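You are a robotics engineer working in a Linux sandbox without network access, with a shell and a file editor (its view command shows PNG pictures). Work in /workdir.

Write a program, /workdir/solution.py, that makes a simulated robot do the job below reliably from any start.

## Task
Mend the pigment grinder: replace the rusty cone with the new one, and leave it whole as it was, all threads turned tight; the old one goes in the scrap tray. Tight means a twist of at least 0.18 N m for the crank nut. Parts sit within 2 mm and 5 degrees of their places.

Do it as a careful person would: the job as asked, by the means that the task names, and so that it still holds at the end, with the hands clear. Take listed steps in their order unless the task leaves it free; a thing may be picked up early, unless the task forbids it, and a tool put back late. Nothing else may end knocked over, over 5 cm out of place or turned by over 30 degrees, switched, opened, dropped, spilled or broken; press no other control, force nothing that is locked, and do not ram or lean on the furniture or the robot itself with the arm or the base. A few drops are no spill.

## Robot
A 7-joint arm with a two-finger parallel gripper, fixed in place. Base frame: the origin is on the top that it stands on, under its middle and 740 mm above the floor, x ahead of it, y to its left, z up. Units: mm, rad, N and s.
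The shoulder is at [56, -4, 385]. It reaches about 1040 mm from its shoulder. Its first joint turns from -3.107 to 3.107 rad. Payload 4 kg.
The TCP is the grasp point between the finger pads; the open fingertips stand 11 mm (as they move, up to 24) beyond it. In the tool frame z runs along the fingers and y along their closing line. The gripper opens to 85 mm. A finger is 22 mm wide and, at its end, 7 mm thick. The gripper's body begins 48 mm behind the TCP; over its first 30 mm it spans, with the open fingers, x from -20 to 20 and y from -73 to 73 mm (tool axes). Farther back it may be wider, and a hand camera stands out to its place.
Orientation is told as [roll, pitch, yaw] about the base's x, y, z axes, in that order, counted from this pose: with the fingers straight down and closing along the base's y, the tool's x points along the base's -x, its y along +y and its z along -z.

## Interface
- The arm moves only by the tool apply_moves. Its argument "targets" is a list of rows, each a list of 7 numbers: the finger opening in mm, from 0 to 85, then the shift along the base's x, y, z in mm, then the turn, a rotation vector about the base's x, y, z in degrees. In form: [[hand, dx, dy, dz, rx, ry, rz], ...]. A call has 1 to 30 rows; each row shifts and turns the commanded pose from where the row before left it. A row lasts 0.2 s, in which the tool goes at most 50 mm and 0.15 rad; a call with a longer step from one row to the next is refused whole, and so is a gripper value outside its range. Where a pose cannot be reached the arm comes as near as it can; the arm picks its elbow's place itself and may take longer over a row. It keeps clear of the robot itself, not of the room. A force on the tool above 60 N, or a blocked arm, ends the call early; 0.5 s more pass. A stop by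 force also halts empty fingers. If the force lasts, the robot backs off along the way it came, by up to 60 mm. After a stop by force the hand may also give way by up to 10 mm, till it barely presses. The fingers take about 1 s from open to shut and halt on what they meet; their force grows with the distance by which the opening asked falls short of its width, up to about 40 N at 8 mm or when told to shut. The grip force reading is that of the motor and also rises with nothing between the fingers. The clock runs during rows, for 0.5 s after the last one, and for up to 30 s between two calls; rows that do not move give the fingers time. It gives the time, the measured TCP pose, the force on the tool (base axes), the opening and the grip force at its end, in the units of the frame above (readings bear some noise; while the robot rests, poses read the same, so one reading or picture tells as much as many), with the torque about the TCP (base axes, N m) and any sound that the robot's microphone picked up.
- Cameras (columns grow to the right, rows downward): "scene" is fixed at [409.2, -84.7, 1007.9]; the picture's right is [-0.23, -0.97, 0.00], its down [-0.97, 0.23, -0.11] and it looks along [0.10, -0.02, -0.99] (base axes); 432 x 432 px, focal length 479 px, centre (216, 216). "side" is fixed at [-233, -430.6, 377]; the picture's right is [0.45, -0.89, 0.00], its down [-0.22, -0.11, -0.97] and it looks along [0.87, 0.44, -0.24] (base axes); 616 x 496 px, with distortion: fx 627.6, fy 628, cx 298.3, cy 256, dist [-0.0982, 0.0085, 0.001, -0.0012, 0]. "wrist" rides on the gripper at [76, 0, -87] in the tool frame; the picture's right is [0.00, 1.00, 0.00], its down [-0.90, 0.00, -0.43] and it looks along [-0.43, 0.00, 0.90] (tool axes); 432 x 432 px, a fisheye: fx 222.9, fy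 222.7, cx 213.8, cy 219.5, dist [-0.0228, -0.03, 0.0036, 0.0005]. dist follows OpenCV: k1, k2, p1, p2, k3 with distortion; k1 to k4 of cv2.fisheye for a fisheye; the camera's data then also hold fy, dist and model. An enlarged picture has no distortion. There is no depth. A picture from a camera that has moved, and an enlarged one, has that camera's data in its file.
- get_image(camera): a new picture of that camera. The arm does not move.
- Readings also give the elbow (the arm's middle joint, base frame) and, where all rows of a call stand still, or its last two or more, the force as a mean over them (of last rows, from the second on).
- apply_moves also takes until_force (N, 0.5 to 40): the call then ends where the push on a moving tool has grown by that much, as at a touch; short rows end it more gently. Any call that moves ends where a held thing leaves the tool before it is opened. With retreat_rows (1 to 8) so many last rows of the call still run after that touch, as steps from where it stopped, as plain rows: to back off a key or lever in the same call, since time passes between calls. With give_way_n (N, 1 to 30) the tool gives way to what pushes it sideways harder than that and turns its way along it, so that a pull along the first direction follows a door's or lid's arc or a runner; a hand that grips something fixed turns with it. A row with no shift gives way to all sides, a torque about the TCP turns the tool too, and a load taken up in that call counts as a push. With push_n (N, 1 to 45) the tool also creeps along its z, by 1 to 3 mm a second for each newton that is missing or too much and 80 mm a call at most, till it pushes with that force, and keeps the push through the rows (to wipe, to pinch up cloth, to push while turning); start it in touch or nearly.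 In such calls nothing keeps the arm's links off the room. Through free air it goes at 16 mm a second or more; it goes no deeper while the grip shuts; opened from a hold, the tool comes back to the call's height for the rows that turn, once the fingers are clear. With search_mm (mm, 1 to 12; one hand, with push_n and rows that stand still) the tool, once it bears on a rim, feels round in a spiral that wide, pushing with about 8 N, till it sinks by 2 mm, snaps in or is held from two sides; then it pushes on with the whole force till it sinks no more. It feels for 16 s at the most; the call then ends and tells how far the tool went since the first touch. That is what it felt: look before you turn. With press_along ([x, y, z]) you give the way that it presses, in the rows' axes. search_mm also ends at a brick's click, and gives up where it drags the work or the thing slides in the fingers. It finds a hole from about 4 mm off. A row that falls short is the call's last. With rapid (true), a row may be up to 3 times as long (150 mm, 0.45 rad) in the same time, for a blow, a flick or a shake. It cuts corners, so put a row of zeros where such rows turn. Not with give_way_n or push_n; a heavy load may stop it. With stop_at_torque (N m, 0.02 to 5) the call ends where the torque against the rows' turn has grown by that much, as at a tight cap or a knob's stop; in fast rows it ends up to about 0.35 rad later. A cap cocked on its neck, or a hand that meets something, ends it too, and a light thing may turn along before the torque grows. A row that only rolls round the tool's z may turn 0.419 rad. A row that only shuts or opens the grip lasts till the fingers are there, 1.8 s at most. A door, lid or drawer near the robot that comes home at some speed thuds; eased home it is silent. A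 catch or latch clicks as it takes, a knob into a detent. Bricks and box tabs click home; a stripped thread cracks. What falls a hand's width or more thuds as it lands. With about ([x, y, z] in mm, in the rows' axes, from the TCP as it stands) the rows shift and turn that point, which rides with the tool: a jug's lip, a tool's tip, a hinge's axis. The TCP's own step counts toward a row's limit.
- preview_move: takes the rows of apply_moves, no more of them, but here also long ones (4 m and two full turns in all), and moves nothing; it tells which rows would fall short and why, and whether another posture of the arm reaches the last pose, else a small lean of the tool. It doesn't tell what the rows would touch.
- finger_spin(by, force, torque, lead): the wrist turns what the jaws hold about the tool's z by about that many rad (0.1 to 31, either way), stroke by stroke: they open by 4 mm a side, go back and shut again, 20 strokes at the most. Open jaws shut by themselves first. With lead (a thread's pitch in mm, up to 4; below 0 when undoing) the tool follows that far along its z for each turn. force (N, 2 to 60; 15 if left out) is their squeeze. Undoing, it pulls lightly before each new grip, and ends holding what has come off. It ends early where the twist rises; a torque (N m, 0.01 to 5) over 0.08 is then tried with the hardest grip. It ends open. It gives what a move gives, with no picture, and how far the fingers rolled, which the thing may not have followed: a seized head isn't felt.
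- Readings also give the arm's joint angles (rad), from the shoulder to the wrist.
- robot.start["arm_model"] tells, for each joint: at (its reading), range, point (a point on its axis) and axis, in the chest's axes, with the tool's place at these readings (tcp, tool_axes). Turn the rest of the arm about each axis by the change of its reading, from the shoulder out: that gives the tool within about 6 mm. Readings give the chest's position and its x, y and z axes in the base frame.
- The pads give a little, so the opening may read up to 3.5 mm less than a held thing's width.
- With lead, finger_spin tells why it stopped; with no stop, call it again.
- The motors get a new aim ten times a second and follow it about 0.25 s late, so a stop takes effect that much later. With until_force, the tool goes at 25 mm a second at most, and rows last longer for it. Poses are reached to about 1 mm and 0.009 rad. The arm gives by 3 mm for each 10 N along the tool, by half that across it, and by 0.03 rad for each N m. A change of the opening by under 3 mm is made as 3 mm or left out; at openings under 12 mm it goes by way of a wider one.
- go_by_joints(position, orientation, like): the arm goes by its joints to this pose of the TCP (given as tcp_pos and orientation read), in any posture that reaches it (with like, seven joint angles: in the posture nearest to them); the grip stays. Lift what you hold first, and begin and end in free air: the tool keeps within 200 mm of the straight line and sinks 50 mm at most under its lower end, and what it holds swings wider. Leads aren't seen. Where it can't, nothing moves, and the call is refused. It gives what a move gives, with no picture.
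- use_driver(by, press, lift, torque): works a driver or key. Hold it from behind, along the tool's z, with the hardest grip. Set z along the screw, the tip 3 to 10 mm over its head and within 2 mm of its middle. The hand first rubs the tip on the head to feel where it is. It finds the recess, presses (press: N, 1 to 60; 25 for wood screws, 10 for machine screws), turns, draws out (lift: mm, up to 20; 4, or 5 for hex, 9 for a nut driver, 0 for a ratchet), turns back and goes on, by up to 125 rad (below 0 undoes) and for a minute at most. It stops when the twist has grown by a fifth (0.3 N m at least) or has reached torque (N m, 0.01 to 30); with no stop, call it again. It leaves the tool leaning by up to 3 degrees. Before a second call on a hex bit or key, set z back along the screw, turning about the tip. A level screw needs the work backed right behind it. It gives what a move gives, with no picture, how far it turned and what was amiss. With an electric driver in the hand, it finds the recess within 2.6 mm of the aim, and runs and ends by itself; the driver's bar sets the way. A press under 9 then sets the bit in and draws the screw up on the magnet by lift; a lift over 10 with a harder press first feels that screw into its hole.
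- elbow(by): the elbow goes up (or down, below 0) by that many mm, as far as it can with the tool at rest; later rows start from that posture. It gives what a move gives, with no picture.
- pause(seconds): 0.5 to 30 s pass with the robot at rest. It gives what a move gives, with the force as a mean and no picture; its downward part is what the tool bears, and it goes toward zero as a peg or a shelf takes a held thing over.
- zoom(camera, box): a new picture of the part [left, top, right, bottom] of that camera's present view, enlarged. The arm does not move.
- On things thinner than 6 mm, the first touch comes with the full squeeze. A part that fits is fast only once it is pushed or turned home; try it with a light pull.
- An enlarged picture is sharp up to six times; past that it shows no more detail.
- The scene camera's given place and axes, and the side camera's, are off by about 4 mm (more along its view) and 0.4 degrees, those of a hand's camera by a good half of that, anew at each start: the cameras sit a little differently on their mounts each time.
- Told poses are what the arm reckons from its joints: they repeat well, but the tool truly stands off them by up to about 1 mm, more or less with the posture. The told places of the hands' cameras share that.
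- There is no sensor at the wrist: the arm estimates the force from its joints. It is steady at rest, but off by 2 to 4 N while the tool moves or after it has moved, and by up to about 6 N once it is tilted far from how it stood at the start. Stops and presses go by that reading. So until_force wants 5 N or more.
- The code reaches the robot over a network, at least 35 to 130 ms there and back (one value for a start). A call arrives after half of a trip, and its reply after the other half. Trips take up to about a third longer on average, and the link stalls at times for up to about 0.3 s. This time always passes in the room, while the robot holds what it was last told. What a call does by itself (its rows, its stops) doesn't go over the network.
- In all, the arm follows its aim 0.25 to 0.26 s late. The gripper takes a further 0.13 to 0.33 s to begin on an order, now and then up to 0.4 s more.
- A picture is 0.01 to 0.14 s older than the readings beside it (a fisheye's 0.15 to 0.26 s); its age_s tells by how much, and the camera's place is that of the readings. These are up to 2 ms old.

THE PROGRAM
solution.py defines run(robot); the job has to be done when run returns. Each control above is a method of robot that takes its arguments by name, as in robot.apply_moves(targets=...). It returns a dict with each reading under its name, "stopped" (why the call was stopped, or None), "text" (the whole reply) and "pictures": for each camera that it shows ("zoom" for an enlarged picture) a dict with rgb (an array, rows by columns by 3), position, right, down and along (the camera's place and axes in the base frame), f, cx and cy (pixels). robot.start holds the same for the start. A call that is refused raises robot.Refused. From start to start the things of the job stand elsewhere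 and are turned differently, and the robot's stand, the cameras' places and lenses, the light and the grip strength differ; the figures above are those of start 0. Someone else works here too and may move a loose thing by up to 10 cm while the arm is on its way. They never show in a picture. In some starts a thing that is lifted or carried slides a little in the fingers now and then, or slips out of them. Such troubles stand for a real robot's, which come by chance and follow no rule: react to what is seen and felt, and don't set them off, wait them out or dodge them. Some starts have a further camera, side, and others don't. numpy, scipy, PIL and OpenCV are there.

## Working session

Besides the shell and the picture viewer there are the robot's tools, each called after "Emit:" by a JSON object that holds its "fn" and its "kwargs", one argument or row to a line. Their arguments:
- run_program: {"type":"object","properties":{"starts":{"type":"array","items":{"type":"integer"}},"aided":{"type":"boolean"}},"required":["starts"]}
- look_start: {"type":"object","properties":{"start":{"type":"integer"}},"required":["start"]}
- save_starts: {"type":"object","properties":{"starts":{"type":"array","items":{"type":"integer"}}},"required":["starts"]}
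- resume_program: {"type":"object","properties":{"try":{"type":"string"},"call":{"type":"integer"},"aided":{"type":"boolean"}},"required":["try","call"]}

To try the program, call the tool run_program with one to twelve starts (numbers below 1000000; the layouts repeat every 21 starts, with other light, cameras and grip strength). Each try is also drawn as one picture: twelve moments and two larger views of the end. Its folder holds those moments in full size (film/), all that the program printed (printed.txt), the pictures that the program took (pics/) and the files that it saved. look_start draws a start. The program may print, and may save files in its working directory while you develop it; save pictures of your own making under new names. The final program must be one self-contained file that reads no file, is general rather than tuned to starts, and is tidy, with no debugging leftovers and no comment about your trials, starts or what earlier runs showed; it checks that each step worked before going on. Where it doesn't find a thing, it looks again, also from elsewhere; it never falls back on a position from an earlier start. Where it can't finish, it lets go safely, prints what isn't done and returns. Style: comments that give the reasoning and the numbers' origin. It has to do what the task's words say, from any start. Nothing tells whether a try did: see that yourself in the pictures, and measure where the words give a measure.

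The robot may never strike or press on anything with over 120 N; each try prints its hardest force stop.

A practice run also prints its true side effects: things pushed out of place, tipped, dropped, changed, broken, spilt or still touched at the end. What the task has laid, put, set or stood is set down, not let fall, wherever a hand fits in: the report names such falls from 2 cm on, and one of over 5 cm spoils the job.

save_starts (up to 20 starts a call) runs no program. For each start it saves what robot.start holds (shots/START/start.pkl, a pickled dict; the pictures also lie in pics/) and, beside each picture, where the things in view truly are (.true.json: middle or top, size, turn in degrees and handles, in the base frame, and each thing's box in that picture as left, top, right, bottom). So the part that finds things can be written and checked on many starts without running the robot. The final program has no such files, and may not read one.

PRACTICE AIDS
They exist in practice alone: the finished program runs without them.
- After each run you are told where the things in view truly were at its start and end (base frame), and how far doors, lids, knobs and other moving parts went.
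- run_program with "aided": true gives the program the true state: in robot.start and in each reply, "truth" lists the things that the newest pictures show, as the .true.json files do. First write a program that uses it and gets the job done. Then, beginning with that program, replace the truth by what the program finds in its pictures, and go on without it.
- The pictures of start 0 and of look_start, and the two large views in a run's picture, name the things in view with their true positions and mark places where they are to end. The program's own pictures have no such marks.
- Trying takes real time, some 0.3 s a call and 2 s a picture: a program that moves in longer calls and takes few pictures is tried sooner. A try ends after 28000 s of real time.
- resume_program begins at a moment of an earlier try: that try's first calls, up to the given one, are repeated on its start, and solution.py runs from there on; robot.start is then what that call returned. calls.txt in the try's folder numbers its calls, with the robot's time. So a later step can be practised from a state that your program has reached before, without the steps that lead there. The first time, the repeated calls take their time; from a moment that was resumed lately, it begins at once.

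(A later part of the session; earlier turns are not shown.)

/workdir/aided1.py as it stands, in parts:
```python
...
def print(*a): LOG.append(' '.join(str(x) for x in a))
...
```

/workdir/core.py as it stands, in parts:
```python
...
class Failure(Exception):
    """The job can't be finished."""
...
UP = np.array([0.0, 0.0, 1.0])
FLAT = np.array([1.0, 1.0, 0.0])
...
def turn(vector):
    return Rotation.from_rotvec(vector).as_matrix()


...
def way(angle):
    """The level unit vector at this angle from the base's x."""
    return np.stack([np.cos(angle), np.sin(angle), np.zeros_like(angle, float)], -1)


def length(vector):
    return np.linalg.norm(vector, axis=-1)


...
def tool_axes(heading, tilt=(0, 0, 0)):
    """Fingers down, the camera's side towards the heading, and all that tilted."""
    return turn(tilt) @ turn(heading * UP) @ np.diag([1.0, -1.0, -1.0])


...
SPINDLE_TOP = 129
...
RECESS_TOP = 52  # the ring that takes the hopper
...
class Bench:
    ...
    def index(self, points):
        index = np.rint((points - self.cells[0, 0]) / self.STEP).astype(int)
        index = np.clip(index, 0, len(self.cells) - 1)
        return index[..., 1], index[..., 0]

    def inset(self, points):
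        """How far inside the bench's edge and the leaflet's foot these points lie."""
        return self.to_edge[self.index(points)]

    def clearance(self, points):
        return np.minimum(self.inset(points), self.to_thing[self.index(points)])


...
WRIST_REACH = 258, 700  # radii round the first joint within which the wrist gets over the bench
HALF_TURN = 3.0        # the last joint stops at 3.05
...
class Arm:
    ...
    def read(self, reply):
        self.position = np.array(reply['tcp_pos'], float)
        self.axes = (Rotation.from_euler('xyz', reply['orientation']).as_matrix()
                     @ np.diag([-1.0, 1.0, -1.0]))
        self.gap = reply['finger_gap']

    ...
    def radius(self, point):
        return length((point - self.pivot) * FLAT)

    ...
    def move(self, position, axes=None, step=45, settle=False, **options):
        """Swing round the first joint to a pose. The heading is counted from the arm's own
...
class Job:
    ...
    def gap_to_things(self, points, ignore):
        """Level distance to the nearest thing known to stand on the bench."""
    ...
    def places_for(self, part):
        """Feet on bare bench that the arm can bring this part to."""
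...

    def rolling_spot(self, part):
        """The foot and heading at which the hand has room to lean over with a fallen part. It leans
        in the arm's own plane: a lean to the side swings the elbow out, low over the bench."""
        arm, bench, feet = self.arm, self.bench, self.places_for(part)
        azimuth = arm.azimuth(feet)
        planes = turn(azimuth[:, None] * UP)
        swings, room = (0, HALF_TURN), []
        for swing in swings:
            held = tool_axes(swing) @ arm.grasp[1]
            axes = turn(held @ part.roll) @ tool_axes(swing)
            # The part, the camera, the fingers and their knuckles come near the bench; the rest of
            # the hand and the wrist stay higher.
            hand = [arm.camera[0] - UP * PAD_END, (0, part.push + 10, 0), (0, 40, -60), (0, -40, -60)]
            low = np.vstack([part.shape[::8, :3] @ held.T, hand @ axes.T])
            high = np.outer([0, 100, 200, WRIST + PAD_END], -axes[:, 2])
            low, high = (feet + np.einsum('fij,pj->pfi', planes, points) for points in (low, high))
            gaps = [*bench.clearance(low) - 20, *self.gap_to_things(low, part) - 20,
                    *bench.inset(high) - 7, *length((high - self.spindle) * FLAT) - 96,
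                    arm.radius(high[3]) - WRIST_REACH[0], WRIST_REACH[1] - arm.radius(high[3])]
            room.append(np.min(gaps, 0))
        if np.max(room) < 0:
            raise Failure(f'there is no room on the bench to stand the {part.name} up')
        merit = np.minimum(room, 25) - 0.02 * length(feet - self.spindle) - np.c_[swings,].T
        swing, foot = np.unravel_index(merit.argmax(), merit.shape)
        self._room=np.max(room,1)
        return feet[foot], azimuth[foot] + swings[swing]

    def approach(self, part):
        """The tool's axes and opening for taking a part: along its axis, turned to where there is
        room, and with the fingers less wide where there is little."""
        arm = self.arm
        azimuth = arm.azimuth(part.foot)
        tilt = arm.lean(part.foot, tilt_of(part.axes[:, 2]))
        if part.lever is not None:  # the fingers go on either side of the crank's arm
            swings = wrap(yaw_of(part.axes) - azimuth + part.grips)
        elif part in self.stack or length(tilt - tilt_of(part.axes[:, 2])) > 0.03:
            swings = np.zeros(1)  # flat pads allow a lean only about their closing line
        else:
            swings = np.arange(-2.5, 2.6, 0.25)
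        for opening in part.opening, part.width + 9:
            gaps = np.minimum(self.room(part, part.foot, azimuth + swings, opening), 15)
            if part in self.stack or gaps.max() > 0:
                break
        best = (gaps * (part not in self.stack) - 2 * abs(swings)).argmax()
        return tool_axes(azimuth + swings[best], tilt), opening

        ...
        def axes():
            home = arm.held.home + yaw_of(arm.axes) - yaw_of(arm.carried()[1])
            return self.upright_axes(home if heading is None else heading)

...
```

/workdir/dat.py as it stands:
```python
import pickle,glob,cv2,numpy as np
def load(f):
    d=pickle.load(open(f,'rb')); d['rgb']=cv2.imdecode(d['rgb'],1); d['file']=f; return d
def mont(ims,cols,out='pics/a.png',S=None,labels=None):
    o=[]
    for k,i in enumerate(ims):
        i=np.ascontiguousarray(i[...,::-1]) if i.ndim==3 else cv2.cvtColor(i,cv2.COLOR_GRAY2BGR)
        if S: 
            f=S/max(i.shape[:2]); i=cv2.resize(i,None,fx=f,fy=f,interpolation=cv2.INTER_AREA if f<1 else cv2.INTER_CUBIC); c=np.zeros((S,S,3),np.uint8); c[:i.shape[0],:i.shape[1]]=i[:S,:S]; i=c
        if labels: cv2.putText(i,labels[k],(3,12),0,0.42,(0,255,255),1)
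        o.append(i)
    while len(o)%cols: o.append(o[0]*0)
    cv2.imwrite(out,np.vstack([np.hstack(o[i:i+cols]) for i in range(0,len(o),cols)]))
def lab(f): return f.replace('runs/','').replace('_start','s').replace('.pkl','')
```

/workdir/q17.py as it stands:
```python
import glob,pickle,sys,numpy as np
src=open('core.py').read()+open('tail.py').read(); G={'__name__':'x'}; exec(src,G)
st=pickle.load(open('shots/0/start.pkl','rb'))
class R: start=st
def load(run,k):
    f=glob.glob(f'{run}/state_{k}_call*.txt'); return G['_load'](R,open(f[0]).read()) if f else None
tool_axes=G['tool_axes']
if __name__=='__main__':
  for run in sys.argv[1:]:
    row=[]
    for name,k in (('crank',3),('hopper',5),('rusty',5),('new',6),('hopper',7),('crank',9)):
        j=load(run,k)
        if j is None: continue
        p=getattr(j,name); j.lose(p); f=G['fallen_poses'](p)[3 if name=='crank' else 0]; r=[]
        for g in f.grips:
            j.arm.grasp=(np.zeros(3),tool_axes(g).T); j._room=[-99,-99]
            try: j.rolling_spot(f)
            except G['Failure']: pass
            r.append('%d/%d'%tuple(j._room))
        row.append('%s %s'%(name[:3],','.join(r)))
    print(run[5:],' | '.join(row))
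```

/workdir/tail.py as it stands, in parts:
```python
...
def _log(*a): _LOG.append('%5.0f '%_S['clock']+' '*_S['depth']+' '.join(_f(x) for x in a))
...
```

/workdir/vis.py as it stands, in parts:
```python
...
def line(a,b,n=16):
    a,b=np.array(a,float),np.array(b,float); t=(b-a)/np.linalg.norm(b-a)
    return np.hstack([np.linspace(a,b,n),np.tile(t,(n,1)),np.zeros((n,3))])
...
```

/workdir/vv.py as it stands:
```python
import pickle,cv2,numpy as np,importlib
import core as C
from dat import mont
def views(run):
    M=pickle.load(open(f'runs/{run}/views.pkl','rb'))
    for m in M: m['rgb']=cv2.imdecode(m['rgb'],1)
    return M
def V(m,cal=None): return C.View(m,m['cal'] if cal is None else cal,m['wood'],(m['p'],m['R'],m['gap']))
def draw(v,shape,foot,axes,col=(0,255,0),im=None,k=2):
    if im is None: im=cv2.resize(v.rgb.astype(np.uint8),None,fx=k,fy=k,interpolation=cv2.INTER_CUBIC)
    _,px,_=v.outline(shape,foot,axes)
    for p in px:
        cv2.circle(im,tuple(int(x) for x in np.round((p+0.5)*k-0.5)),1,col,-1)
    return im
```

```bash
cd /workdir; sed -i 's/ - np.c_\[swings,\].T/ - np.vstack(swings)/' core.py; python q17.py runs/021_* runs/022_start{42,46,48,51,52,55,56,57,60,61} runs/039_start20 2>&1 | tail -30
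```

```text
021_start24 cra -99/-99,-99/-99 | hop -99/-99,-99/-99 | rus -99/-99 | new -99/-99 | hop -99/-99,-99/-99 | cra -99/-99,5/-11
021_start26 cra -7/21,18/10 | hop 1/-7,-99/-99 | rus -99/-99 | new -99/-99 | hop 1/-7,-99/-99 | cra -7/22,18/10
021_start27 cra 1/0,0/-6 | hop -99/-99,-99/-99 | rus -99/-99 | new -99/-99 | hop -99/-99,-99/-99 | cra 0/0,0/-5
021_start28 cra -9/0,5/-11 | hop -99/-99,-99/-99 | rus -99/-99 | new -99/-99 | hop -99/-99,-99/-99 | cra -9/0,5/-10
021_start29 cra -5/16,13/-5 | hop 1/-12,-99/-99 | rus -99/-99 | new -5/2 | hop 1/21,0/-3 | cra -5/35,21/-5
021_start32 cra -7/10,10/-12 | hop -99/-99,-99/-99 | rus -99/-99 | new -99/-99 | hop -99/-99,-99/-99 | cra -7/10,10/-12
021_start33 cra 7/-7,-5/6 | hop -99/-99,-99/-99 | rus -99/-99 | new -10/2 | hop -8/11,-99/-99 | cra 7/10,11/6
021_start34 cra -99/-99,0/-1 | hop -99/-99,2/-7 | rus -11/3 | new -11/3 | hop -7/6,2/-7 | cra 0/7,2/-1
021_start37 cra 6/31,17/7 | hop 8/-13,-4/3 | rus 11/-15 | new 11/19 | hop 8/24,31/3 | cra 6/58,43/7
021_start38 cra -10/14,10/-3 | hop -99/-99,-99/-99 | rus -99/-99 | new -99/-99 | hop -99/-99,-99/-99 | cra -10/17,9/-3
021_start39 cra -3/7,1/5 | hop -99/-99,-99/-99 | rus -99/-99 | new -99/-99 | hop -99/-99,-99/-99 | cra -3/7,1/5
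021_start40 cra -99/-99,0/-10 | hop -99/-99,-99/-99 | rus -99/-99 | new -99/-99 | hop -99/-99,-99/-99 | cra -14/8,4/-11
022_start42 cra -4/1,0/-8 | hop -99/-99,-99/-99 | rus -99/-99 | new -99/-99 | hop -99/-99,-99/-99 | cra -4/1,0/-8
022_start46 cra -99/-99,-99/-99 | hop -99/-99,-99/-99 | rus -99/-99 | new -99/-99 | hop -99/-99,4/-21 | cra -99/-99,-99/-99
022_start48 cra -11/0,0/-17 | hop 3/-13,-99/-99 | rus -99/-99 | new -99/-99 | hop 4/-12,-99/-99 | cra -11/0,0/-17
022_start51 cra -99/-99,-99/-99 | hop -12/8,8/-9 | rus -99/-99 | new -99/-99 | hop -12/20,12/-9 | cra -9/4,-99/-99
022_start52 cra -7/6,1/-11 | hop 8/-7,-99/-99 | rus -99/-99 | new -99/-99 | hop 8/-7,-99/-99 | cra -7/6,1/-11
022_start55 cra -3/1,1/-5 | hop -99/-99,-99/-99 | rus -99/-99 | new -20/0 | hop -8/8,8/-9 | cra -3/2,1/-5
022_start56 cra 8/-15,-99/-99 | hop -99/-99,-99/-99 | rus -99/-99 | new -99/-99 | hop -99/-99,-99/-99 | cra 8/-15,-99/-99
022_start57 cra -99/-99,-99/-99 | hop -99/-99,-99/-99 | rus -99/-99 | new -99/-99 | hop -99/-99,-99/-99 | cra -99/-99,-99/-99
022_start60 cra -8/1,-99/-99 | hop -7/5,0/-9 | rus -8/1 | new -8/1 | hop -7/5,0/-9 | cra -8/2,-99/-99
022_start61 cra -99/-99,-99/-99 | hop -99/-99,-99/-99 | rus -99/-99 | new -99/-99 | hop -8/6,6/-11 | cra -14/4,-99/-99
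039_start20 cra 7/-8,-99/-99 | hop -15/16,10/-14 | rus -17/7 | new -18/7 | hop -15/16,10/-14 | cra 7/-8,-14/1
```

```bash
cd /workdir; cat > q18.py <<'E'
from q17 import *
from vv import views,mont
import cv2
ims=[];labs=[]
for run in ['021_start24','021_start28','021_start32','021_start38','022_start46','022_start57','022_start56','022_start61']:
    j=load('runs/'+run,5); M=views(run); T=M[-1]['truth']; L=T['grinder leaflet']
    print(run,L['size'],L['yaw'],L['tilt'],j.bench.inset(np.array(L['centre'])))
    b=j.bench; im=np.zeros(b.to_edge.shape+(3,),np.uint8); im[b.to_edge>0]=(150,120,80); im[(b.to_edge>0)&(b.to_thing==0)]=(90,90,90)
    im=cv2.resize(im,None,fx=2,fy=2,interpolation=0)
    px=lambda p: tuple(int(x) for x in ((np.array(p)-b.cells[0,0])/3*2)[:2])
    for r in (258,450,505,700): cv2.circle(im,px(j.arm.pivot),int(r/1.5),(80,80,200),1)
    cv2.circle(im,px(j.spindle),48,(255,0,0),1); cv2.circle(im,px(j.tray),50,(0,0,255),1); cv2.circle(im,px(L['centre']),4,(255,255,255),-1)
    for p in j.parts:
        cv2.circle(im,px(p.foot),int(p.radius/1.5),(255,255,0),1)
    cv2.line(im,px(j.crank.foot),px(j.crank.foot+j.crank.axes[:,0]*61),(255,255,0),3)
    ims.append(im[::-1].copy()); labs.append(run)
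mont(ims,4,'pics/a.png',S=480,labels=labs)
E
python q18.py
```

```text
021_start24 [420.0, 193.0, 265.0] 0.0 0 -61.0
021_start28 [420.0, 193.0, 265.0] 0.0 0 -96.0
021_start32 [420.0, 193.0, 265.0] 44.0 0 -11.0
021_start38 [420.0, 193.0, 265.0] 1.0 0 22.0
022_start46 [420.0, 193.0, 265.0] 0.0 0 -99.0
022_start57 [420.0, 193.0, 265.0] 0.0 0 -99.0
022_start56 [420.0, 193.0, 265.0] 0.0 0 -17.0
022_start61 [420.0, 193.0, 265.0] 90.0 0 -3.0
```

View /workdir/pics/a.png

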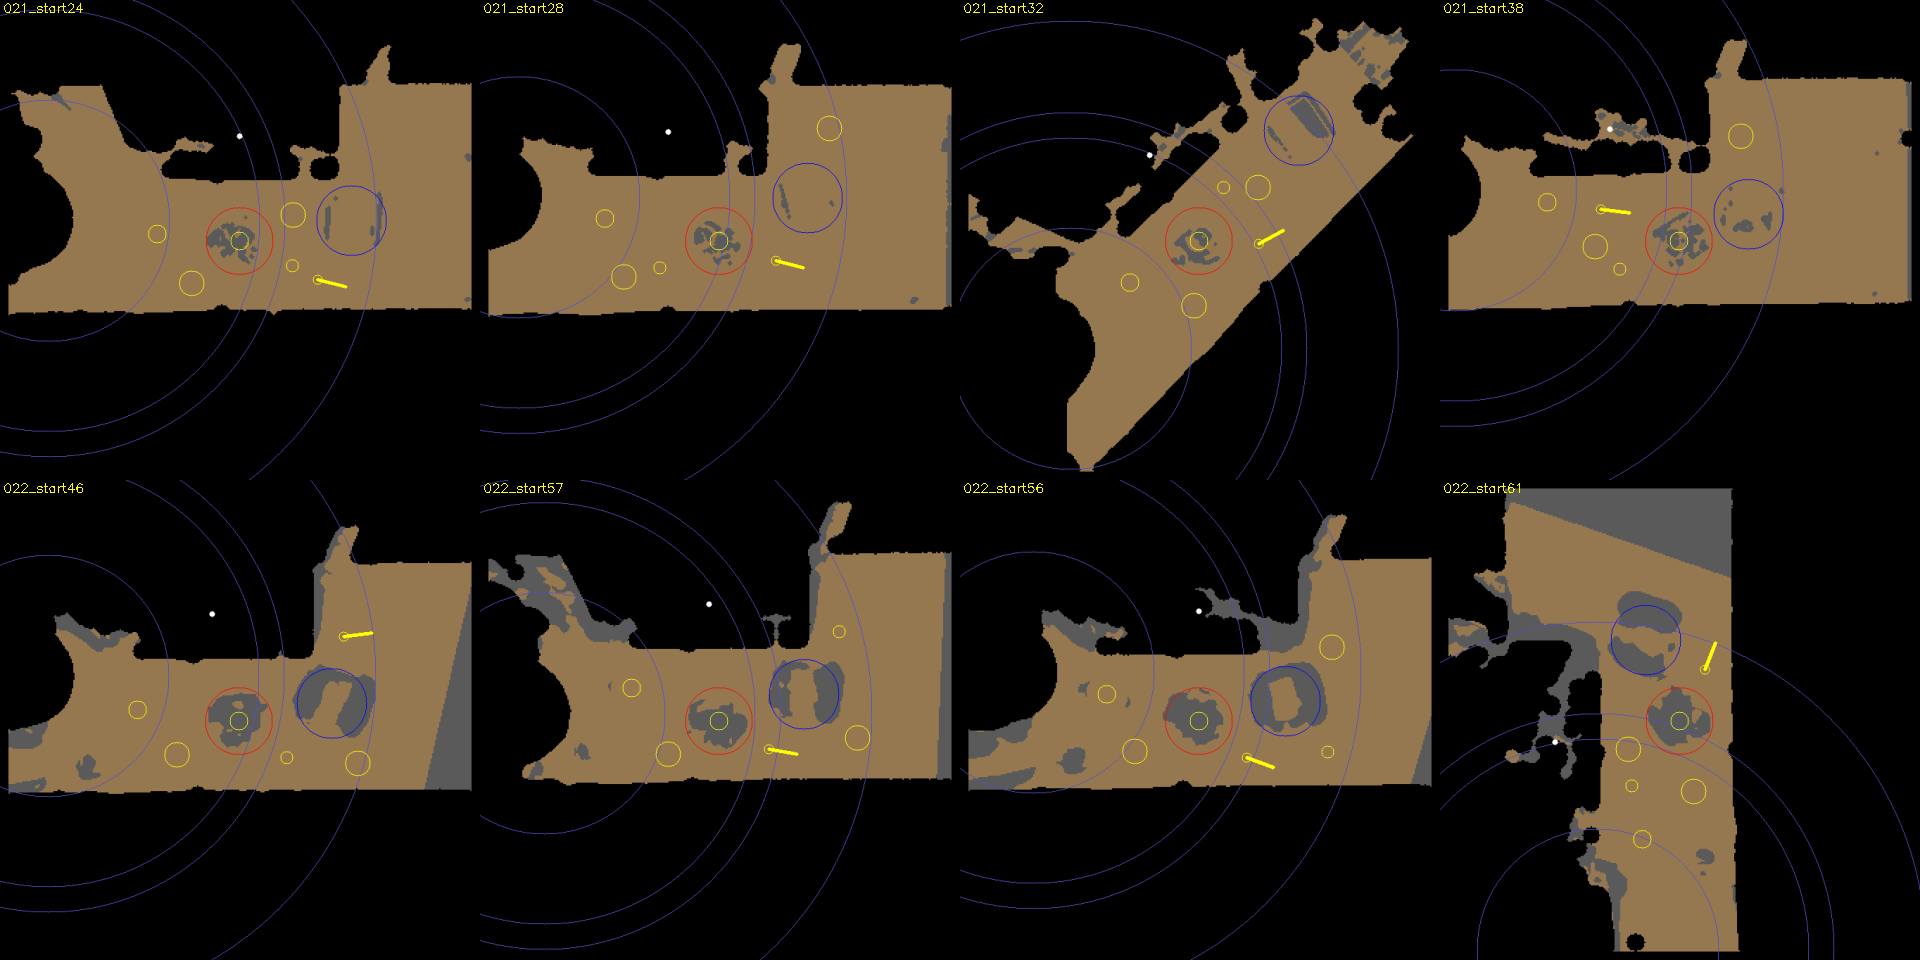

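```bash
cd /workdir; python - <<'E'
s=open('core.py').read()
a=s.index("    def rolling_spot(self, part):"); b=s.index("    def approach(self, part):")
s=s[:a]+'''    def gap_in_air(self, balls, sizes, ignore):
        """The least gap between these balls and the grinder, the low things and the leaflet."""
        heights = balls[..., 2]
        low = np.minimum(self.gap_to_things(balls, ignore), self.bench.clearance(balls))
        gaps = [np.maximum(length((balls - self.spindle) * FLAT) - 28, heights - SPINDLE_TOP),
                np.maximum(low, heights - RECESS_TOP),
                self.bench.inset(balls) + 0.36 * heights]  # it leans back by 96 mm in 265
        return (np.min(gaps, 0) - sizes[:, None]).min(0)

    def rolling_spot(self, part):
        """The foot and heading at which the hand has room to lean over with a fallen part. It leans
        in the arm's own plane: a lean to the side swings the elbow out, low over the bench."""
        arm, feet = self.arm, self.places_for(part)
        azimuth = arm.azimuth(feet)
        planes = turn(azimuth[:, None] * UP)
        # Balls (x, y, z from the pads' ends, radius) for fingers, knuckles, camera, body and wrist.
        reach = part.opening / 2 + part.push + 4
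        hand = np.array([(0, reach, 0, 12), (0, -reach, 0, 12), (0, 50, -70, 24), (0, -50, -70, 24),
                         (76, 0, -105, 35), *((0, 0, -z, 46) for z in (120, 190, 260, 328))])
        swings, room = np.array([0, HALF_TURN]), []
        for swing in swings:
            held = tool_axes(swing) @ arm.grasp[1]
            roll = turn(held @ part.roll)
            balls = hand[:, :3] @ (roll @ tool_axes(swing)).T + UP * part.pinch
            # The part needs room where it is let go and, mostly behind that, where it settles.
            hull = part.hull[::12] @ (roll @ held).T * FLAT
            balls, hull = (feet + np.einsum('fij,pj->pfi', planes, at) for at in (balls, hull))
            wrist = arm.radius(balls[-1])
            room.append(np.min([self.gap_in_air(balls, hand[:, 3], part),
                                self.gap_in_air(hull, np.full(len(hull), 5), part),
                                wrist - WRIST_REACH[0], WRIST_REACH[1] - wrist], 0))
        self._room=np.max(room,1)
        if np.max(room) < 0:
            raise Failure(f'there is no room on the bench to stand the {part.name} up')
        merit = np.minimum(room, 25) - 0.02 * length(feet - self.spindle) - swings[:, None]
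        swing, foot = np.unravel_index(merit.argmax(), merit.shape)
        return feet[foot], azimuth[foot] + swings[swing]

'''+s[b:]
open('core.py','w').write(s)
E
python q17.py runs/021_* runs/022_start{42,46,48,51,52,55,56,57,60,61} runs/039_start20 2>&1 | tail -30
```

```text
021_start24 cra -7/-7,-10/-12 | hop -3/-8,-8/-9 | rus -15/-25 | new -15/-23 | hop -3/-8,-8/-9 | cra -7/-4,-8/-12
021_start26 cra 13/25,12/19 | hop 2/-2,-3/-3 | rus -21/-15 | new -21/-15 | hop 2/-2,-3/-3 | cra 14/25,13/22
021_start27 cra -7/0,-1/-10 | hop -4/-4,-4/-7 | rus -7/-21 | new -7/-21 | hop -4/-4,-4/-7 | cra -7/0,0/-9
021_start28 cra 9/-3,-2/12 | hop 0/-6,-7/-8 | rus -21/-12 | new -20/-11 | hop 0/-6,-7/-8 | cra 9/-3,-2/11
021_start29 cra -7/0,1/-7 | hop -1/-5,-5/-10 | rus -20/-17 | new -20/-17 | hop -1/11,6/-10 | cra -7/36,24/-7
021_start32 cra 13/17,14/10 | hop 2/-1,-2/2 | rus -13/-17 | new -13/-17 | hop 3/-1,-2/2 | cra 13/17,14/11
021_start33 cra 6/-5,-7/4 | hop -8/-8,-8/-8 | rus -17/-20 | new -17/-7 | hop -8/17,3/-8 | cra 6/41,40/4
021_start34 cra -4/-7,-7/-7 | hop -8/-1,-8/-8 | rus -16/-13 | new -16/-7 | hop -8/17,15/-8 | cra -4/13,13/-6
021_start37 cra 0/15,9/0 | hop 2/2,2/-4 | rus -11/-11 | new -11/-11 | hop 2/21,29/-4 | cra 0/41,41/0
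021_start38 cra 6/5,-7/-15 | hop 2/-8,-8/-8 | rus -21/-16 | new -21/-16 | hop 2/-8,-8/-8 | cra 6/9,-7/-15
021_start39 cra 8/0,-7/8 | hop -2/-1,-8/-3 | rus -13/-21 | new -13/-21 | hop -2/-1,-8/-3 | cra 9/0,-7/8
021_start40 cra -9/0,-7/-9 | hop -8/-6,-8/-8 | rus -22/-15 | new -22/-12 | hop -8/2,1/-8 | cra -9/13,10/-9
022_start42 cra 3/1,-6/-7 | hop -3/-3,-6/-8 | rus -6/-22 | new -6/-22 | hop -3/-3,-6/-8 | cra 3/1,-6/-7
022_start46 cra -9/-11,-13/-13 | hop -6/-3,0/-8 | rus -18/-24 | new -18/-23 | hop -6/-1,4/-8 | cra -8/-11,-13/-11
022_start48 cra -7/0,-1/-12 | hop -5/-5,-8/-8 | rus -21/-22 | new -21/-21 | hop -5/-4,-8/-8 | cra -7/0,0/-12
022_start51 cra -12/-9,-16/-15 | hop -8/3,2/-8 | rus -15/-15 | new -15/-15 | hop -8/14,5/-8 | cra -12/4,0/-15
022_start52 cra -9/-7,-6/-17 | hop 3/-6,-7/-2 | rus -11/-10 | new -11/-10 | hop 3/-6,-7/-2 | cra -9/-7,-6/-17
022_start55 cra -4/-7,-12/-7 | hop -8/0,-8/-8 | rus -21/-15 | new -21/-15 | hop -8/33,23/-8 | cra -4/13,13/-7
022_start56 cra -7/-7,-9/-11 | hop -6/-8,-8/-8 | rus -15/-30 | new -15/-30 | hop -6/-8,-8/-8 | cra -7/-7,-9/-10
022_start57 cra -10/-11,-10/-15 | hop -6/-8,-8/-8 | rus -23/-25 | new -23/-25 | hop -6/-8,-8/-8 | cra -10/-10,-9/-14
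022_start60 cra -2/-7,-9/-3 | hop 0/-2,-8/-4 | rus -4/-19 | new -4/-19 | hop 0/-2,-8/-4 | cra -2/-7,-9/-3
022_start61 cra -10/-3,-9/-12 | hop -8/6,3/-11 | rus -30/-18 | new -30/-18 | hop -8/29,24/-11 | cra -9/-3,-7/-11
039_start20 cra 0/-8,-10/-6 | hop -1/2,2/-4 | rus -17/-15 | new -17/-15 | hop -1/2,2/-4 | cra 0/-8,-10/-6
```

```bash
cd /workdir; grep -h -A7 "rolling_spot" runs/03[0-8]_*/log.txt | grep -E "rolling_spot|leant|out of reach|MOVED|Mishap" | cut -c1-170; echo; grep -h -A3 "rolling_spot" runs/041*/log.txt | grep -E "rolling_spot|leant|out of reach" | cut -c1-200
```

```text
  290    rolling_spot ([731.7 43.1 0.0] 1.80) 99.46 x.k -1.00 [0.0 -0.8 -0.1]
  294    !! Mishap the crank slipped out of the fingers
  296  !! MOVED grinder crank (729.00 38.00 14.00) -175.00 -> (729.00 41.00 11.00) -173.00 84
  324    rolling_spot ([737.7 61.1 0.0] 0.40) 17.77 x.k 1.00 [0.0 -0.8 -0.1]
  336    !! MOVED grinder crank (714.00 80.00 18.00) -66.00 -> (702.00 75.00 15.00) -70.00 0
  341   !! Mishap the crank had fallen over
  410    rolling_spot ([731.7 43.1 0.0] 1.80) 99.46 x.k -1.00 [0.0 -0.8 -0.1]
  420    !! MOVED grinder crank (755.00 60.00 18.00) -166.00 -> (752.00 73.00 15.00) -169.00 0
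  424   !! Mishap the crank had fallen over
  238     rolling_spot ([132.8 386.1 0.0] 0.40) -56.38 x.k -1.00 [-0.4 -0.0 -0.1]
  245     !! Mishap the crank slipped out of the fingers
  273     rolling_spot ([288.8 632.1 0.0] 1.40) 10.12 x.k 1.00 [-0.4 -0.0 -0.1]
  285     !! MOVED grinder crank (285.00 634.00 12.00) 80.00 -> (289.00 633.00 8.00) 75.00 166
  288    !! Mishap the crank had fallen over
  310     rolling_spot ([186.8 392.1 0.0] 2.60) 76.91 x.k 1.00 [-0.4 -0.0 -0.1]
  324     !! MOVED grinder crank (186.00 390.00 13.00) 148.00 -> (186.00 391.00 8.00) 144.00 166
  327    !! Mishap the crank had fallen over
  353     rolling_spot ([180.8 392.1 0.0] 2.80) 87.57 x.k 1.00 [-0.4 -0.0 -0.1]
  363     !! MOVED grinder crank (180.00 388.00 13.00) 160.00 -> (181.00 391.00 8.00) 156.00 167
  366    !! Mishap the crank had fallen over
  395     rolling_spot ([180.8 392.1 0.0] 2.80) 87.57 x.k 1.00 [-0.4 -0.0 -0.1]
  404     !! MOVED grinder crank (179.00 388.00 13.00) 160.00 -> (181.00 392.00 8.00) 156.00 166
  407    !! Mishap the crank had fallen over
  436     rolling_spot ([180.8 392.1 0.0] 2.80) 87.57 x.k 1.00 [-0.4 -0.0 -0.1]
  445     !! MOVED grinder crank (180.00 389.00 13.00) 160.00 -> (182.00 393.00 8.00) 155.00 166
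  448    !! Mishap the crank had fallen over
  244     rolling_spot ([603.1 -38.1 0.0] 5.40) -46.58 x.k -1.00 [-0.9 -0.0 -0.2]
  256     !! MOVED grinder crank (600.00 -40.00 14.00) 127.00 -> (607.00 -37.00 9.00) 115.00 164
  259    !! Mishap the crank had fallen over
  289     rolling_spot ([603.1 -38.1 0.0] 5.40) -46.58 x.k -1.00 [-0.9 -0.0 -0.2]
  299     !! MOVED grinder crank (597.00 -41.00 15.00) 129.00 -> (601.00 -39.00 9.00) 123.00 162
  303    !! Mishap the crank had fallen over
  364     rolling_spot ([603.1 -38.1 0.0] 5.40) -46.58 x.k -1.00 [-0.9 -0.0 -0.2]
  374     !! MOVED grinder crank (596.00 -42.00 14.00) 129.00 -> (600.00 -40.00 8.00) 122.00 166
  378    !! Mishap the crank had fallen over
  410     rolling_spot ([603.1 -38.1 0.0] 5.40) -46.58 x.k -1.00 [-0.9 -0.0 -0.2]
  420     !! MOVED grinder crank (597.00 -42.00 15.00) 129.00 -> (601.00 -40.00 9.00) 122.00 163
  421     !! MOVED grinder crank (601.00 -40.00 9.00) 122.00 -> (598.00 -41.00 10.00) 126.00 144
  424    !! Mishap the crank had fallen over
  242     rolling_spot ([120.8 398.1 0.0] 0.80) -35.45 x.k -1.00 [-0.9 -0.0 -0.2]
  254     !! MOVED grinder crank (122.00 395.00 14.00) -137.00 -> (120.00 400.00 9.00) -143.00 164
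  258    !! Mishap the crank had fallen over
  291     rolling_spot ([294.8 296.1 0.0] 1.00) 5.72 x.k 1.00 [-0.9 -0.0 -0.2]
  304     !! MOVED grinder crank (292.00 301.00 16.00) 57.00 -> (294.00 299.00 8.00) 52.00 166
  308    !! Mishap the crank had fallen over
  332     rolling_spot ([294.8 296.1 0.0] 1.00) 5.72 x.k 1.00 [-0.9 -0.0 -0.2]
  342     !! MOVED grinder crank (291.00 300.00 16.00) 57.00 -> (294.00 298.00 9.00) 52.00 165
  345    !! Mishap the crank had fallen over
  368  .c70 5  (261.70 258.00 139.10) F (-2.00 0.80 1.50) tz -0.04 gap 46.00 out of reach, approached as far as the arm can: row 2 (row 2: joint 4 at its end (1 is at the
  398     rolling_spot ([294.8 296.1 0.0] 1.00) 5.72 x.k 1.00 [-0.9 -0.0 -0.2]
  407     !! MOVED grinder crank (291.00 299.00 16.00) 57.00 -> (291.00 300.00 8.00) 54.00 165
  411    !! Mishap the crank had fallen over
  443     rolling_spot ([294.8 296.1 0.0] 1.00) 5.72 x.k 1.00 [-0.9 -0.0 -0.2]
  454     !! MOVED grinder crank (291.00 300.00 16.00) 57.00 -> (290.00 301.00 8.00) 53.00 166
  457    !! Mishap the crank had fallen over
  245     rolling_spot ([483.1 -122.1 0.0] 0.40) 39.02 x.k -1.00 [-0.0 -0.0 -0.0]
  257     !! MOVED grinder crank (482.00 -123.00 8.00) -156.00 -> (489.00 -145.00 11.00) -156.00 84
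  259    !! Mishap the crank had fallen over
  289     rolling_spot ([549.1 9.9 0.0] 5.40) -51.75 x.k -1.00 [-0.0 -0.8 0.1]
  292     !! Mishap the crank slipped out of the fingers
  293   !! MOVED grinder crank (619.00 -66.00 30.00) -129.00 -> (620.00 -56.00 11.00) -130.00 84
  325     rolling_spot ([555.1 -140.1 0.0] 0.00) 15.80 x.k 1.00 [0.0 -0.8 -0.1]
  336     !! MOVED grinder crank (544.00 -107.00 18.00) -89.00 -> (529.00 -107.00 15.00) -93.00 0
  340    !! Mishap the crank had fallen over

  254 rolling_spot ([729.3 135.8 0.0] 1.20) 57.29 x.k 0.94 [-0.4 -1.1 0.0]
  439   rolling_spot ([261.3 -188.2 0.0] 0.80) 88.92 x.k -1.00 [-0.0 -0.8 -0.0]
  485 rolling_spot ([729.3 135.8 0.0] 1.20) 57.29 x.k 0.83 [-0.6 -1.0 0.0]
  692   rolling_spot ([267.3 -182.2 0.0] 0.80) 87.15 x.k 1.00 [0.0 0.8 0.0]
  764 rolling_spot ([723.3 141.8 0.0] 1.20) 56.69 x.k 0.94 [-0.4 -1.2 0.0]
  838 rolling_spot ([723.3 141.8 0.0] 1.20) 56.69 x.k 0.93 [-0.3 -1.2 -0.0]
  845 .c382 19  (720.10 143.10 196.40) F (2.70 -1.60 -3.50) tz -0.25 gap 21.60 out of reach, approached as far as the arm can: row 19 (row 19: joint 4 at its end (1 is at the shoulder); sho
  259 rolling_spot ([284.7 600.9 0.0] 6.00) -85.73 x.k 0.33 [1.1 -0.4 -0.0]
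  267 .c167 9  (243.40 614.20 80.00) F (-0.90 -0.10 -0.50) tz 0.01 gap 56.20 the wrist leant on something, up to 13 N
  429   rolling_spot ([128.7 384.9 0.0] 1.80) 23.25 x.k 1.00 [0.0 0.8 0.0]
  471 rolling_spot ([284.7 600.9 0.0] 6.00) -85.73 x.k -0.71 [-0.8 0.8 0.0]
  490 .c239 2  (207.20 622.00 74.10) F (-1.40 0.20 0.90) tz 0.05 gap 79.90 out of reach, approached as far as the arm can: row 2 (row 2: joint 4 at its end (1 is at the shoulder); short
  679   rolling_spot ([278.7 618.9 0.0] 0.00) -70.54 x.k 1.00 [-0.0 -0.8 -0.0]
  754 rolling_spot ([110.7 444.9 0.0] 2.20) 42.55 x.k 0.33 [1.2 -0.4 0.0]
  772 .c331 6  (168.60 361.30 220.20) F (-1.10 1.10 0.30) tz -0.35 gap 46.10 out of reach, approached as far as the arm can: row 3 (row 3: the arm would meet the robot's body; short by 7.
  829 rolling_spot ([128.7 378.9 0.0] 2.20) 46.32 x.k 0.38 [1.2 -0.5 -0.0]
  257 rolling_spot ([260.1 357.2 0.0] 1.80) 42.38 x.k 0.34 [1.1 -0.4 0.0]
  430   rolling_spot ([290.1 291.2 0.0] 2.40) 85.82 x.k -1.00 [-0.0 -0.8 -0.0]
  470 rolling_spot ([260.1 357.2 0.0] 1.80) 42.38 x.k 0.53 [1.0 -0.6 0.0]
  663   rolling_spot ([290.1 291.2 0.0] 2.20) 74.36 x.k -0.97 [-0.0 -0.8 -0.0]
  669   .c278 7  (275.70 304.20 76.80) F (0.80 0.10 -3.30) tz 0.03 gap 54.80 out of reach, approached as far as the arm can: row 5 (row 5: the arm would meet the robot's body; short by 2.
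  831   rolling_spot ([284.1 285.2 0.0] 2.40) 85.66 x.k 1.00 [0.0 0.8 0.0]
  838   .c320 7  (268.60 300.80 74.60) F (-0.70 0.10 -3.30) tz 0.08 gap 55.20 out of reach, approached as far as the arm can: row 6 (row 6: the arm would meet the robot's body; short by 5.
  999   rolling_spot ([284.1 285.2 0.0] 2.40) 85.66 x.k 1.00 [0.0 0.8 0.0]
 1006   .c359 7  (265.90 300.80 75.60) F (-1.20 0.90 -3.60) tz 0.14 gap 55.60 out of reach, approached as far as the arm can: row 6 (row 6: the arm would meet the robot's body; short by 5.
 1326   rolling_spot ([284.1 285.2 0.0] 2.40) 85.66 x.k 1.00 [0.0 0.8 0.0]
 1333   .c433 7  (270.50 300.30 76.00) F (0.60 -1.40 -3.30) tz 0.01 gap 54.80 out of reach, approached as far as the arm can: row 6 (row 6: the arm would meet the robot's body; short by 5.
  283 rolling_spot ([256.1 -198.5 0.0] 4.00) -85.48 x.k 0.97 [-0.3 -1.1 0.0]
  459   rolling_spot ([292.1 -192.5 0.0] 4.20) -79.70 x.k -1.00 [0.0 0.8 0.0]
  469   .c231 7  (307.20 -166.00 71.90) F (1.10 2.30 -4.10) tz 0.15 gap 54.70 the forearm leant on something, up to 13 N
  472   .c232 7 until_f=7 (313.00 -159.20 49.30) F (-1.80 1.70 -4.20) tz 0.31 gap 54.70 the forearm leant on something, up to 71 N | hardest press of base, trunk or arm so far: 70 N | stopped in row 7
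  252 rolling_spot ([386.1 -20.2 0.0] 0.80) 49.37 x.k 0.98 [-0.2 -1.1 0.0]
  437   rolling_spot ([290.1 -182.2 0.0] 6.20) 33.58 x.k 1.00 [0.0 0.8 0.0]
  477 rolling_spot ([386.1 -20.2 0.0] 0.80) 49.37 x.k 0.40 [1.1 -0.5 0.0]
  690   rolling_spot ([290.1 -182.2 0.0] 6.20) 33.58 x.k 1.00 [0.0 0.8 0.0]
  757 rolling_spot ([404.1 -8.2 0.0] 0.80) 47.19 x.k 0.98 [-0.3 -1.2 -0.0]
  827 rolling_spot ([404.1 -8.2 0.0] 0.80) 47.19 x.k 0.95 [-0.3 -1.2 0.0]
  260 rolling_spot ([353.2 246.6 0.0] 6.20) -44.81 x.k 0.61 [0.9 -0.7 -0.0]
  486   rolling_spot ([323.2 222.6 0.0] 0.60) -5.82 x.k 1.00 [0.0 0.8 0.0]
```

```bash
cd /workdir; cat > x_post.py <<'E'
def _run(robot):
    j=Job(robot); a=j.arm; j.spindle=np.array([9999.,0,0]); last={}
    rd=a.read
    def rd2(rep): last.update(rep); rd(rep)
    a.read=rd2
    def J(): return '[%s]e%d'%(' '.join('%.1f'%x for x in np.array(last['joint angles'])[[2,4,5,6]]),last['elbow'][2])+('!' if last['stopped'] or 'out of reach' in last['text'] or 'leant' in last['text'] else '')
    def by_joints(p,ax,like):
        rep=robot.go_by_joints(position=list(map(float,p)),orientation=list(Rotation.from_matrix(ax@np.diag([-1.,1,-1])).as_euler('xyz')),like=list(like)); a.read(rep); a.aim,a.aim_axes=p,ax
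    def elbow():
        try: a.read(robot.elbow(by=300))
        except robot.Refused as e: _log('elbow refused',e)
    az=-0.9; out=[]
    for r,sw,sg in [(330,1.5,1),(330,1.5,-1),(450,1.5,1),(450,1.0,-1),(620,0.8,1),(620,1.7,-1),(620,0.3,1)]:
        for mode in 'MEJ':
            foot=a.pivot+way(az)*r; level=tool_axes(az+sw); tilt=turn(level[:,1]*0.82*sg)@level
            try:
                a.move(foot+UP*360,level); like=np.array(last['joint angles']); row=[J()]
                if mode=='J': by_joints(foot+UP*360,tilt,like); row.append(J()); elbow()
                else: a.move(foot+UP*360,tilt)
                row.append(J())
                if mode=='E': elbow(); row.append(J())
                a.move(foot+UP*50); row.append('low'+J()); a.move(foot+UP*360)
                if mode=='J': by_joints(foot+UP*360,level,like)
                else: a.move(foot+UP*360,level)
                row.append('back'+J())
                if abs(np.array(last['joint angles'])-like).max()>0.1: by_joints(foot+UP*360,level,like); row.append('reset'+J())
            except (Mishap,robot.Refused) as e: row.append(str(e)[:150])
            print(r,sw,'up' if sg>0 else 'down',mode,*row)
E
cat core.py tail.py x_post.py > solution.py; python -c "import solution"
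```

```text
(no output)
```

Emit:
{"fn": "run_program", "kwargs": {
  "starts": [0],
  "aided": true
}}

```text
start 0: the program ran to its end; ended at 253 s after 123 calls; force stops 0; side effects: none; picture: runs/042_start0/film.png
truly, at the start (base frame, mm): pigment grinder middle [435.0, -20.0, 65.0], turned -11.0 degrees; new cone middle [213.0, -12.0, 25.0], turned -17.0 degrees; grinder hopper middle [435.0, -20.0, 68.0], turned -11.0 degrees; hopper cover middle [435.0, -20.0, 95.0], turned -11.0 degrees; grinder crank middle [464.0, -25.0, 121.0], turned -11.0 degrees; crank nut middle [435.0, -20.0, 128.0], turned -11.0 degrees; scrap top [736.0, -11.0, 4.0], turned 7.0 degrees; letter r block middle [200.0, -132.0, 12.0], turned -14.0 degrees
truly, at the end (base frame, mm): pigment grinder middle [435.0, -20.0, 65.0], turned -11.0 degrees; new cone middle [213.0, -12.0, 25.0], turned -17.0 degrees; grinder hopper middle [435.0, -20.0, 68.0], turned -11.0 degrees; hopper cover middle [435.0, -20.0, 95.0], turned -11.0 degrees; grinder crank middle [464.0, -25.0, 121.0], turned -11.0 degrees; crank nut middle [435.0, -20.0, 128.0], turned -11.0 degrees; scrap top [736.0, -11.0, 4.0], turned 7.0 degrees
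3 2.3]e773! low[-0.4 -0.6 0.6 2.7]e551 back[-0.5 0.1 1.1 1.4]e802
330 1.5 down M [-0.5 0.1 1.1 1.4]e802 [-0.4 0.7 1.6 0.5]e765 low[-0.2 1.0 1.1 -0.0]e565 back[-0.4 0.1 1.1 1.4]e803
330 1.5 down E [-0.4 0.1 1.1 1.4]e802 [-0.4 0.7 1.6 0.5]e765 [-0.1 0.6 1.5 0.6]e770! low[0.0 0.8 0.9 0.1]e571 back[0.0 -0.0 1.1 1.5]e803 reset[-0.4 0.1 1.1 1.4]e802
330 1.5 down J [-0.4 0.1 1.1 1.4]e802 [-0.2 0.7 1.5 0.6]e769 [-0.2 0.7 1.5 0.6]e769! low[-0.0 0.9 0.9 0.1]e571 back[-0.3 0.0 1.1 1.5]e803
450 1.5 up M [-0.3 0.1 1.2 1.4]e773 [-0.5 -0.5 1.3 2.0]e728 low[-0.5 -0.4 0.8 2.4]e529 back[-0.3 0.1 1.2 1.4]e773
450 1.5 up E [-0.3 0.1 1.2 1.4]e773 [-0.5 -0.5 1.3 2.0]e727 [-0.4 -0.6 1.3 2.1]e733! low[-0.4 -0.6 0.8 2.5]e538 back[-0.2 0.1 1.2 1.4]e775 reset[-0.3 0.1 1.2 1.4]e773
450 1.5 up J [-0.3 0.1 1.2 1.4]e772 [-0.5 -0.5 1.3 2.1]e728 [-0.4 -0.6 1.3 2.1]e734! low[-0.3 -0.6 0.8 2.5]e544 back[-0.3 0.1 1.2 1.4]e772
450 1.0 down M [-0.2 0.1 1.2 0.9]e775 [-0.0 0.5 1.9 0.7]e673 low[-0.0 0.5 1.4 0.4]e503 back[-0.2 0.1 1.2 0.9]e774
450 1.0 down E [-0.2 0.1 1.2 0.9]e774 [-0.1 0.5 1.9 0.6]e672 [-0.1 0.5 1.9 0.6]e673! low[-0.0 0.5 1.4 0.4]e503 back[-0.2 0.1 1.2 0.9]e775
450 1.0 down J [-0.2 0.1 1.2 0.9]e775 [0.3 0.4 1.8 0.8]e670 [0.3 0.4 1.8 0.8]e670! low[0.3 0.3 1.3 0.6]e500 back[-0.2 0.1 1.2 0.9]e775
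620 0.8 up M [-0.1 0.1 1.6 0.8]e672 [-0.7 -0.5 0.7 1.4]e719 low[-0.8 -0.4 0.1 1.9]e478 back[-0.1 0.1 1.6 0.8]e672
620 0.8 up E [-0.1 0.1 1.6 0.8]e673 [-0.6 -0.5 0.7 1.4]e721 [-0.3 -0.8 0.8 1.6]e735! low[-0.6 -1.1 0.2 2.5]e504 back[0.2 -0.1 1.6 0.9]e674 reset[-0.1 0.1 1.6 0.8]e672
620 0.8 up J [-0.1 0.1 1.6 0.8]e672 [-0.5 -0.7 0.7 1.6]e727 [-0.3 -0.8 0.8 1.7]e735! low[-0.7 -1.1 0.2 2.4]e502 back[-0.1 0.1 1.6 0.8]e672
620 1.7 down M [-0.2 0.2 1.6 1.6]e671 [0.1 0.7 1.6 1.3]e648 low[0.1 0.8 1.2 0.9]e481 back[-0.2 0.2 1.6 1.6]e670
620 1.7 down E [-0.2 0.2 1.6 1.6]e670 [0.1 0.7 1.6 1.3]e649 [0.1 0.7 1.6 1.3]e648! low[0.1 0.8 1.2 0.9]e480 back[-0.2 0.2 1.6 1.6]e670
620 1.7 down J [-0.2 0.2 1.6 1.6]e670 [0.1 0.7 1.5 1.3]e650 [0.1 0.7 1.5 1.3]e650! low[0.1 0.7 1.1 0.9]e481 back[-0.2 0.2 1.6 1.6]e670
620 0.3 up M [0.0 -0.0 1.6 0.3]e675 [-0.6 -0.5 0.2 1.0]e761 low[-0.8 -0.2 -0.6 1.1]e487 back[0.1 -0.1 1.5 0.3]e675
620 0.3 up E [0.1 -0.1 1.6 0.3]e675 [-0.5 -0.7 0.2 1.1]e763 [-0.3 -1.0 0.2 1.4]e767! low[-1.0 -0.4 -0.7 1.6]e425 back[0.2 -0.1 1.6 0.4]e674
620 0.3 up J [0.2 -0.1 1.6 0.4]e673 [-0.1 -1.2 0.3 1.5]e770 [-0.1 -1.2 0.3 1.5]e770! low[-1.0 -0.4 -0.7 1.6]e422 back[0.2 -0.1 1.5 0.4]e676
mishaps: []
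```

```bash
cd /workdir; cp core_v5.py solution.py; cat runs/042_start0/printed.txt | cut -c1-260
```

```text
330 1.5 up M [-0.4 0.1 1.1 1.4]e801 [-0.4 -0.6 1.3 2.3]e774 low[-0.4 -0.6 0.6 2.7]e552 back[-0.5 0.1 1.1 1.4]e801 reset[-0.4 0.1 1.1 1.4]e803
330 1.5 up E [-0.4 0.1 1.1 1.4]e803 [-0.2 -0.6 1.4 2.4]e776 [-0.2 -0.6 1.4 2.4]e776! low[-0.4 -0.6 0.6 2.7]e552 back[-0.5 0.1 1.1 1.4]e802
330 1.5 up J [-0.5 0.1 1.1 1.4]e802 [-0.9 -0.4 1.2 2.1]e749 [-0.4 -0.6 1.3 2.3]e773! low[-0.4 -0.6 0.6 2.7]e551 back[-0.5 0.1 1.1 1.4]e802
330 1.5 down M [-0.5 0.1 1.1 1.4]e802 [-0.4 0.7 1.6 0.5]e765 low[-0.2 1.0 1.1 -0.0]e565 back[-0.4 0.1 1.1 1.4]e803
330 1.5 down E [-0.4 0.1 1.1 1.4]e802 [-0.4 0.7 1.6 0.5]e765 [-0.1 0.6 1.5 0.6]e770! low[0.0 0.8 0.9 0.1]e571 back[0.0 -0.0 1.1 1.5]e803 reset[-0.4 0.1 1.1 1.4]e802
330 1.5 down J [-0.4 0.1 1.1 1.4]e802 [-0.2 0.7 1.5 0.6]e769 [-0.2 0.7 1.5 0.6]e769! low[-0.0 0.9 0.9 0.1]e571 back[-0.3 0.0 1.1 1.5]e803
450 1.5 up M [-0.3 0.1 1.2 1.4]e773 [-0.5 -0.5 1.3 2.0]e728 low[-0.5 -0.4 0.8 2.4]e529 back[-0.3 0.1 1.2 1.4]e773
450 1.5 up E [-0.3 0.1 1.2 1.4]e773 [-0.5 -0.5 1.3 2.0]e727 [-0.4 -0.6 1.3 2.1]e733! low[-0.4 -0.6 0.8 2.5]e538 back[-0.2 0.1 1.2 1.4]e775 reset[-0.3 0.1 1.2 1.4]e773
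450 1.5 up J [-0.3 0.1 1.2 1.4]e772 [-0.5 -0.5 1.3 2.1]e728 [-0.4 -0.6 1.3 2.1]e734! low[-0.3 -0.6 0.8 2.5]e544 back[-0.3 0.1 1.2 1.4]e772
450 1.0 down M [-0.2 0.1 1.2 0.9]e775 [-0.0 0.5 1.9 0.7]e673 low[-0.0 0.5 1.4 0.4]e503 back[-0.2 0.1 1.2 0.9]e774
450 1.0 down E [-0.2 0.1 1.2 0.9]e774 [-0.1 0.5 1.9 0.6]e672 [-0.1 0.5 1.9 0.6]e673! low[-0.0 0.5 1.4 0.4]e503 back[-0.2 0.1 1.2 0.9]e775
450 1.0 down J [-0.2 0.1 1.2 0.9]e775 [0.3 0.4 1.8 0.8]e670 [0.3 0.4 1.8 0.8]e670! low[0.3 0.3 1.3 0.6]e500 back[-0.2 0.1 1.2 0.9]e775
620 0.8 up M [-0.1 0.1 1.6 0.8]e672 [-0.7 -0.5 0.7 1.4]e719 low[-0.8 -0.4 0.1 1.9]e478 back[-0.1 0.1 1.6 0.8]e672
620 0.8 up E [-0.1 0.1 1.6 0.8]e673 [-0.6 -0.5 0.7 1.4]e721 [-0.3 -0.8 0.8 1.6]e735! low[-0.6 -1.1 0.2 2.5]e504 back[0.2 -0.1 1.6 0.9]e674 reset[-0.1 0.1 1.6 0.8]e672
620 0.8 up J [-0.1 0.1 1.6 0.8]e672 [-0.5 -0.7 0.7 1.6]e727 [-0.3 -0.8 0.8 1.7]e735! low[-0.7 -1.1 0.2 2.4]e502 back[-0.1 0.1 1.6 0.8]e672
620 1.7 down M [-0.2 0.2 1.6 1.6]e671 [0.1 0.7 1.6 1.3]e648 low[0.1 0.8 1.2 0.9]e481 back[-0.2 0.2 1.6 1.6]e670
620 1.7 down E [-0.2 0.2 1.6 1.6]e670 [0.1 0.7 1.6 1.3]e649 [0.1 0.7 1.6 1.3]e648! low[0.1 0.8 1.2 0.9]e480 back[-0.2 0.2 1.6 1.6]e670
620 1.7 down J [-0.2 0.2 1.6 1.6]e670 [0.1 0.7 1.5 1.3]e650 [0.1 0.7 1.5 1.3]e650! low[0.1 0.7 1.1 0.9]e481 back[-0.2 0.2 1.6 1.6]e670
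620 0.3 up M [0.0 -0.0 1.6 0.3]e675 [-0.6 -0.5 0.2 1.0]e761 low[-0.8 -0.2 -0.6 1.1]e487 back[0.1 -0.1 1.5 0.3]e675
620 0.3 up E [0.1 -0.1 1.6 0.3]e675 [-0.5 -0.7 0.2 1.1]e763 [-0.3 -1.0 0.2 1.4]e767! low[-1.0 -0.4 -0.7 1.6]e425 back[0.2 -0.1 1.6 0.4]e674
620 0.3 up J [0.2 -0.1 1.6 0.4]e673 [-0.1 -1.2 0.3 1.5]e770 [-0.1 -1.2 0.3 1.5]e770! low[-1.0 -0.4 -0.7 1.6]e422 back[0.2 -0.1 1.5 0.4]e676
mishaps: []
```

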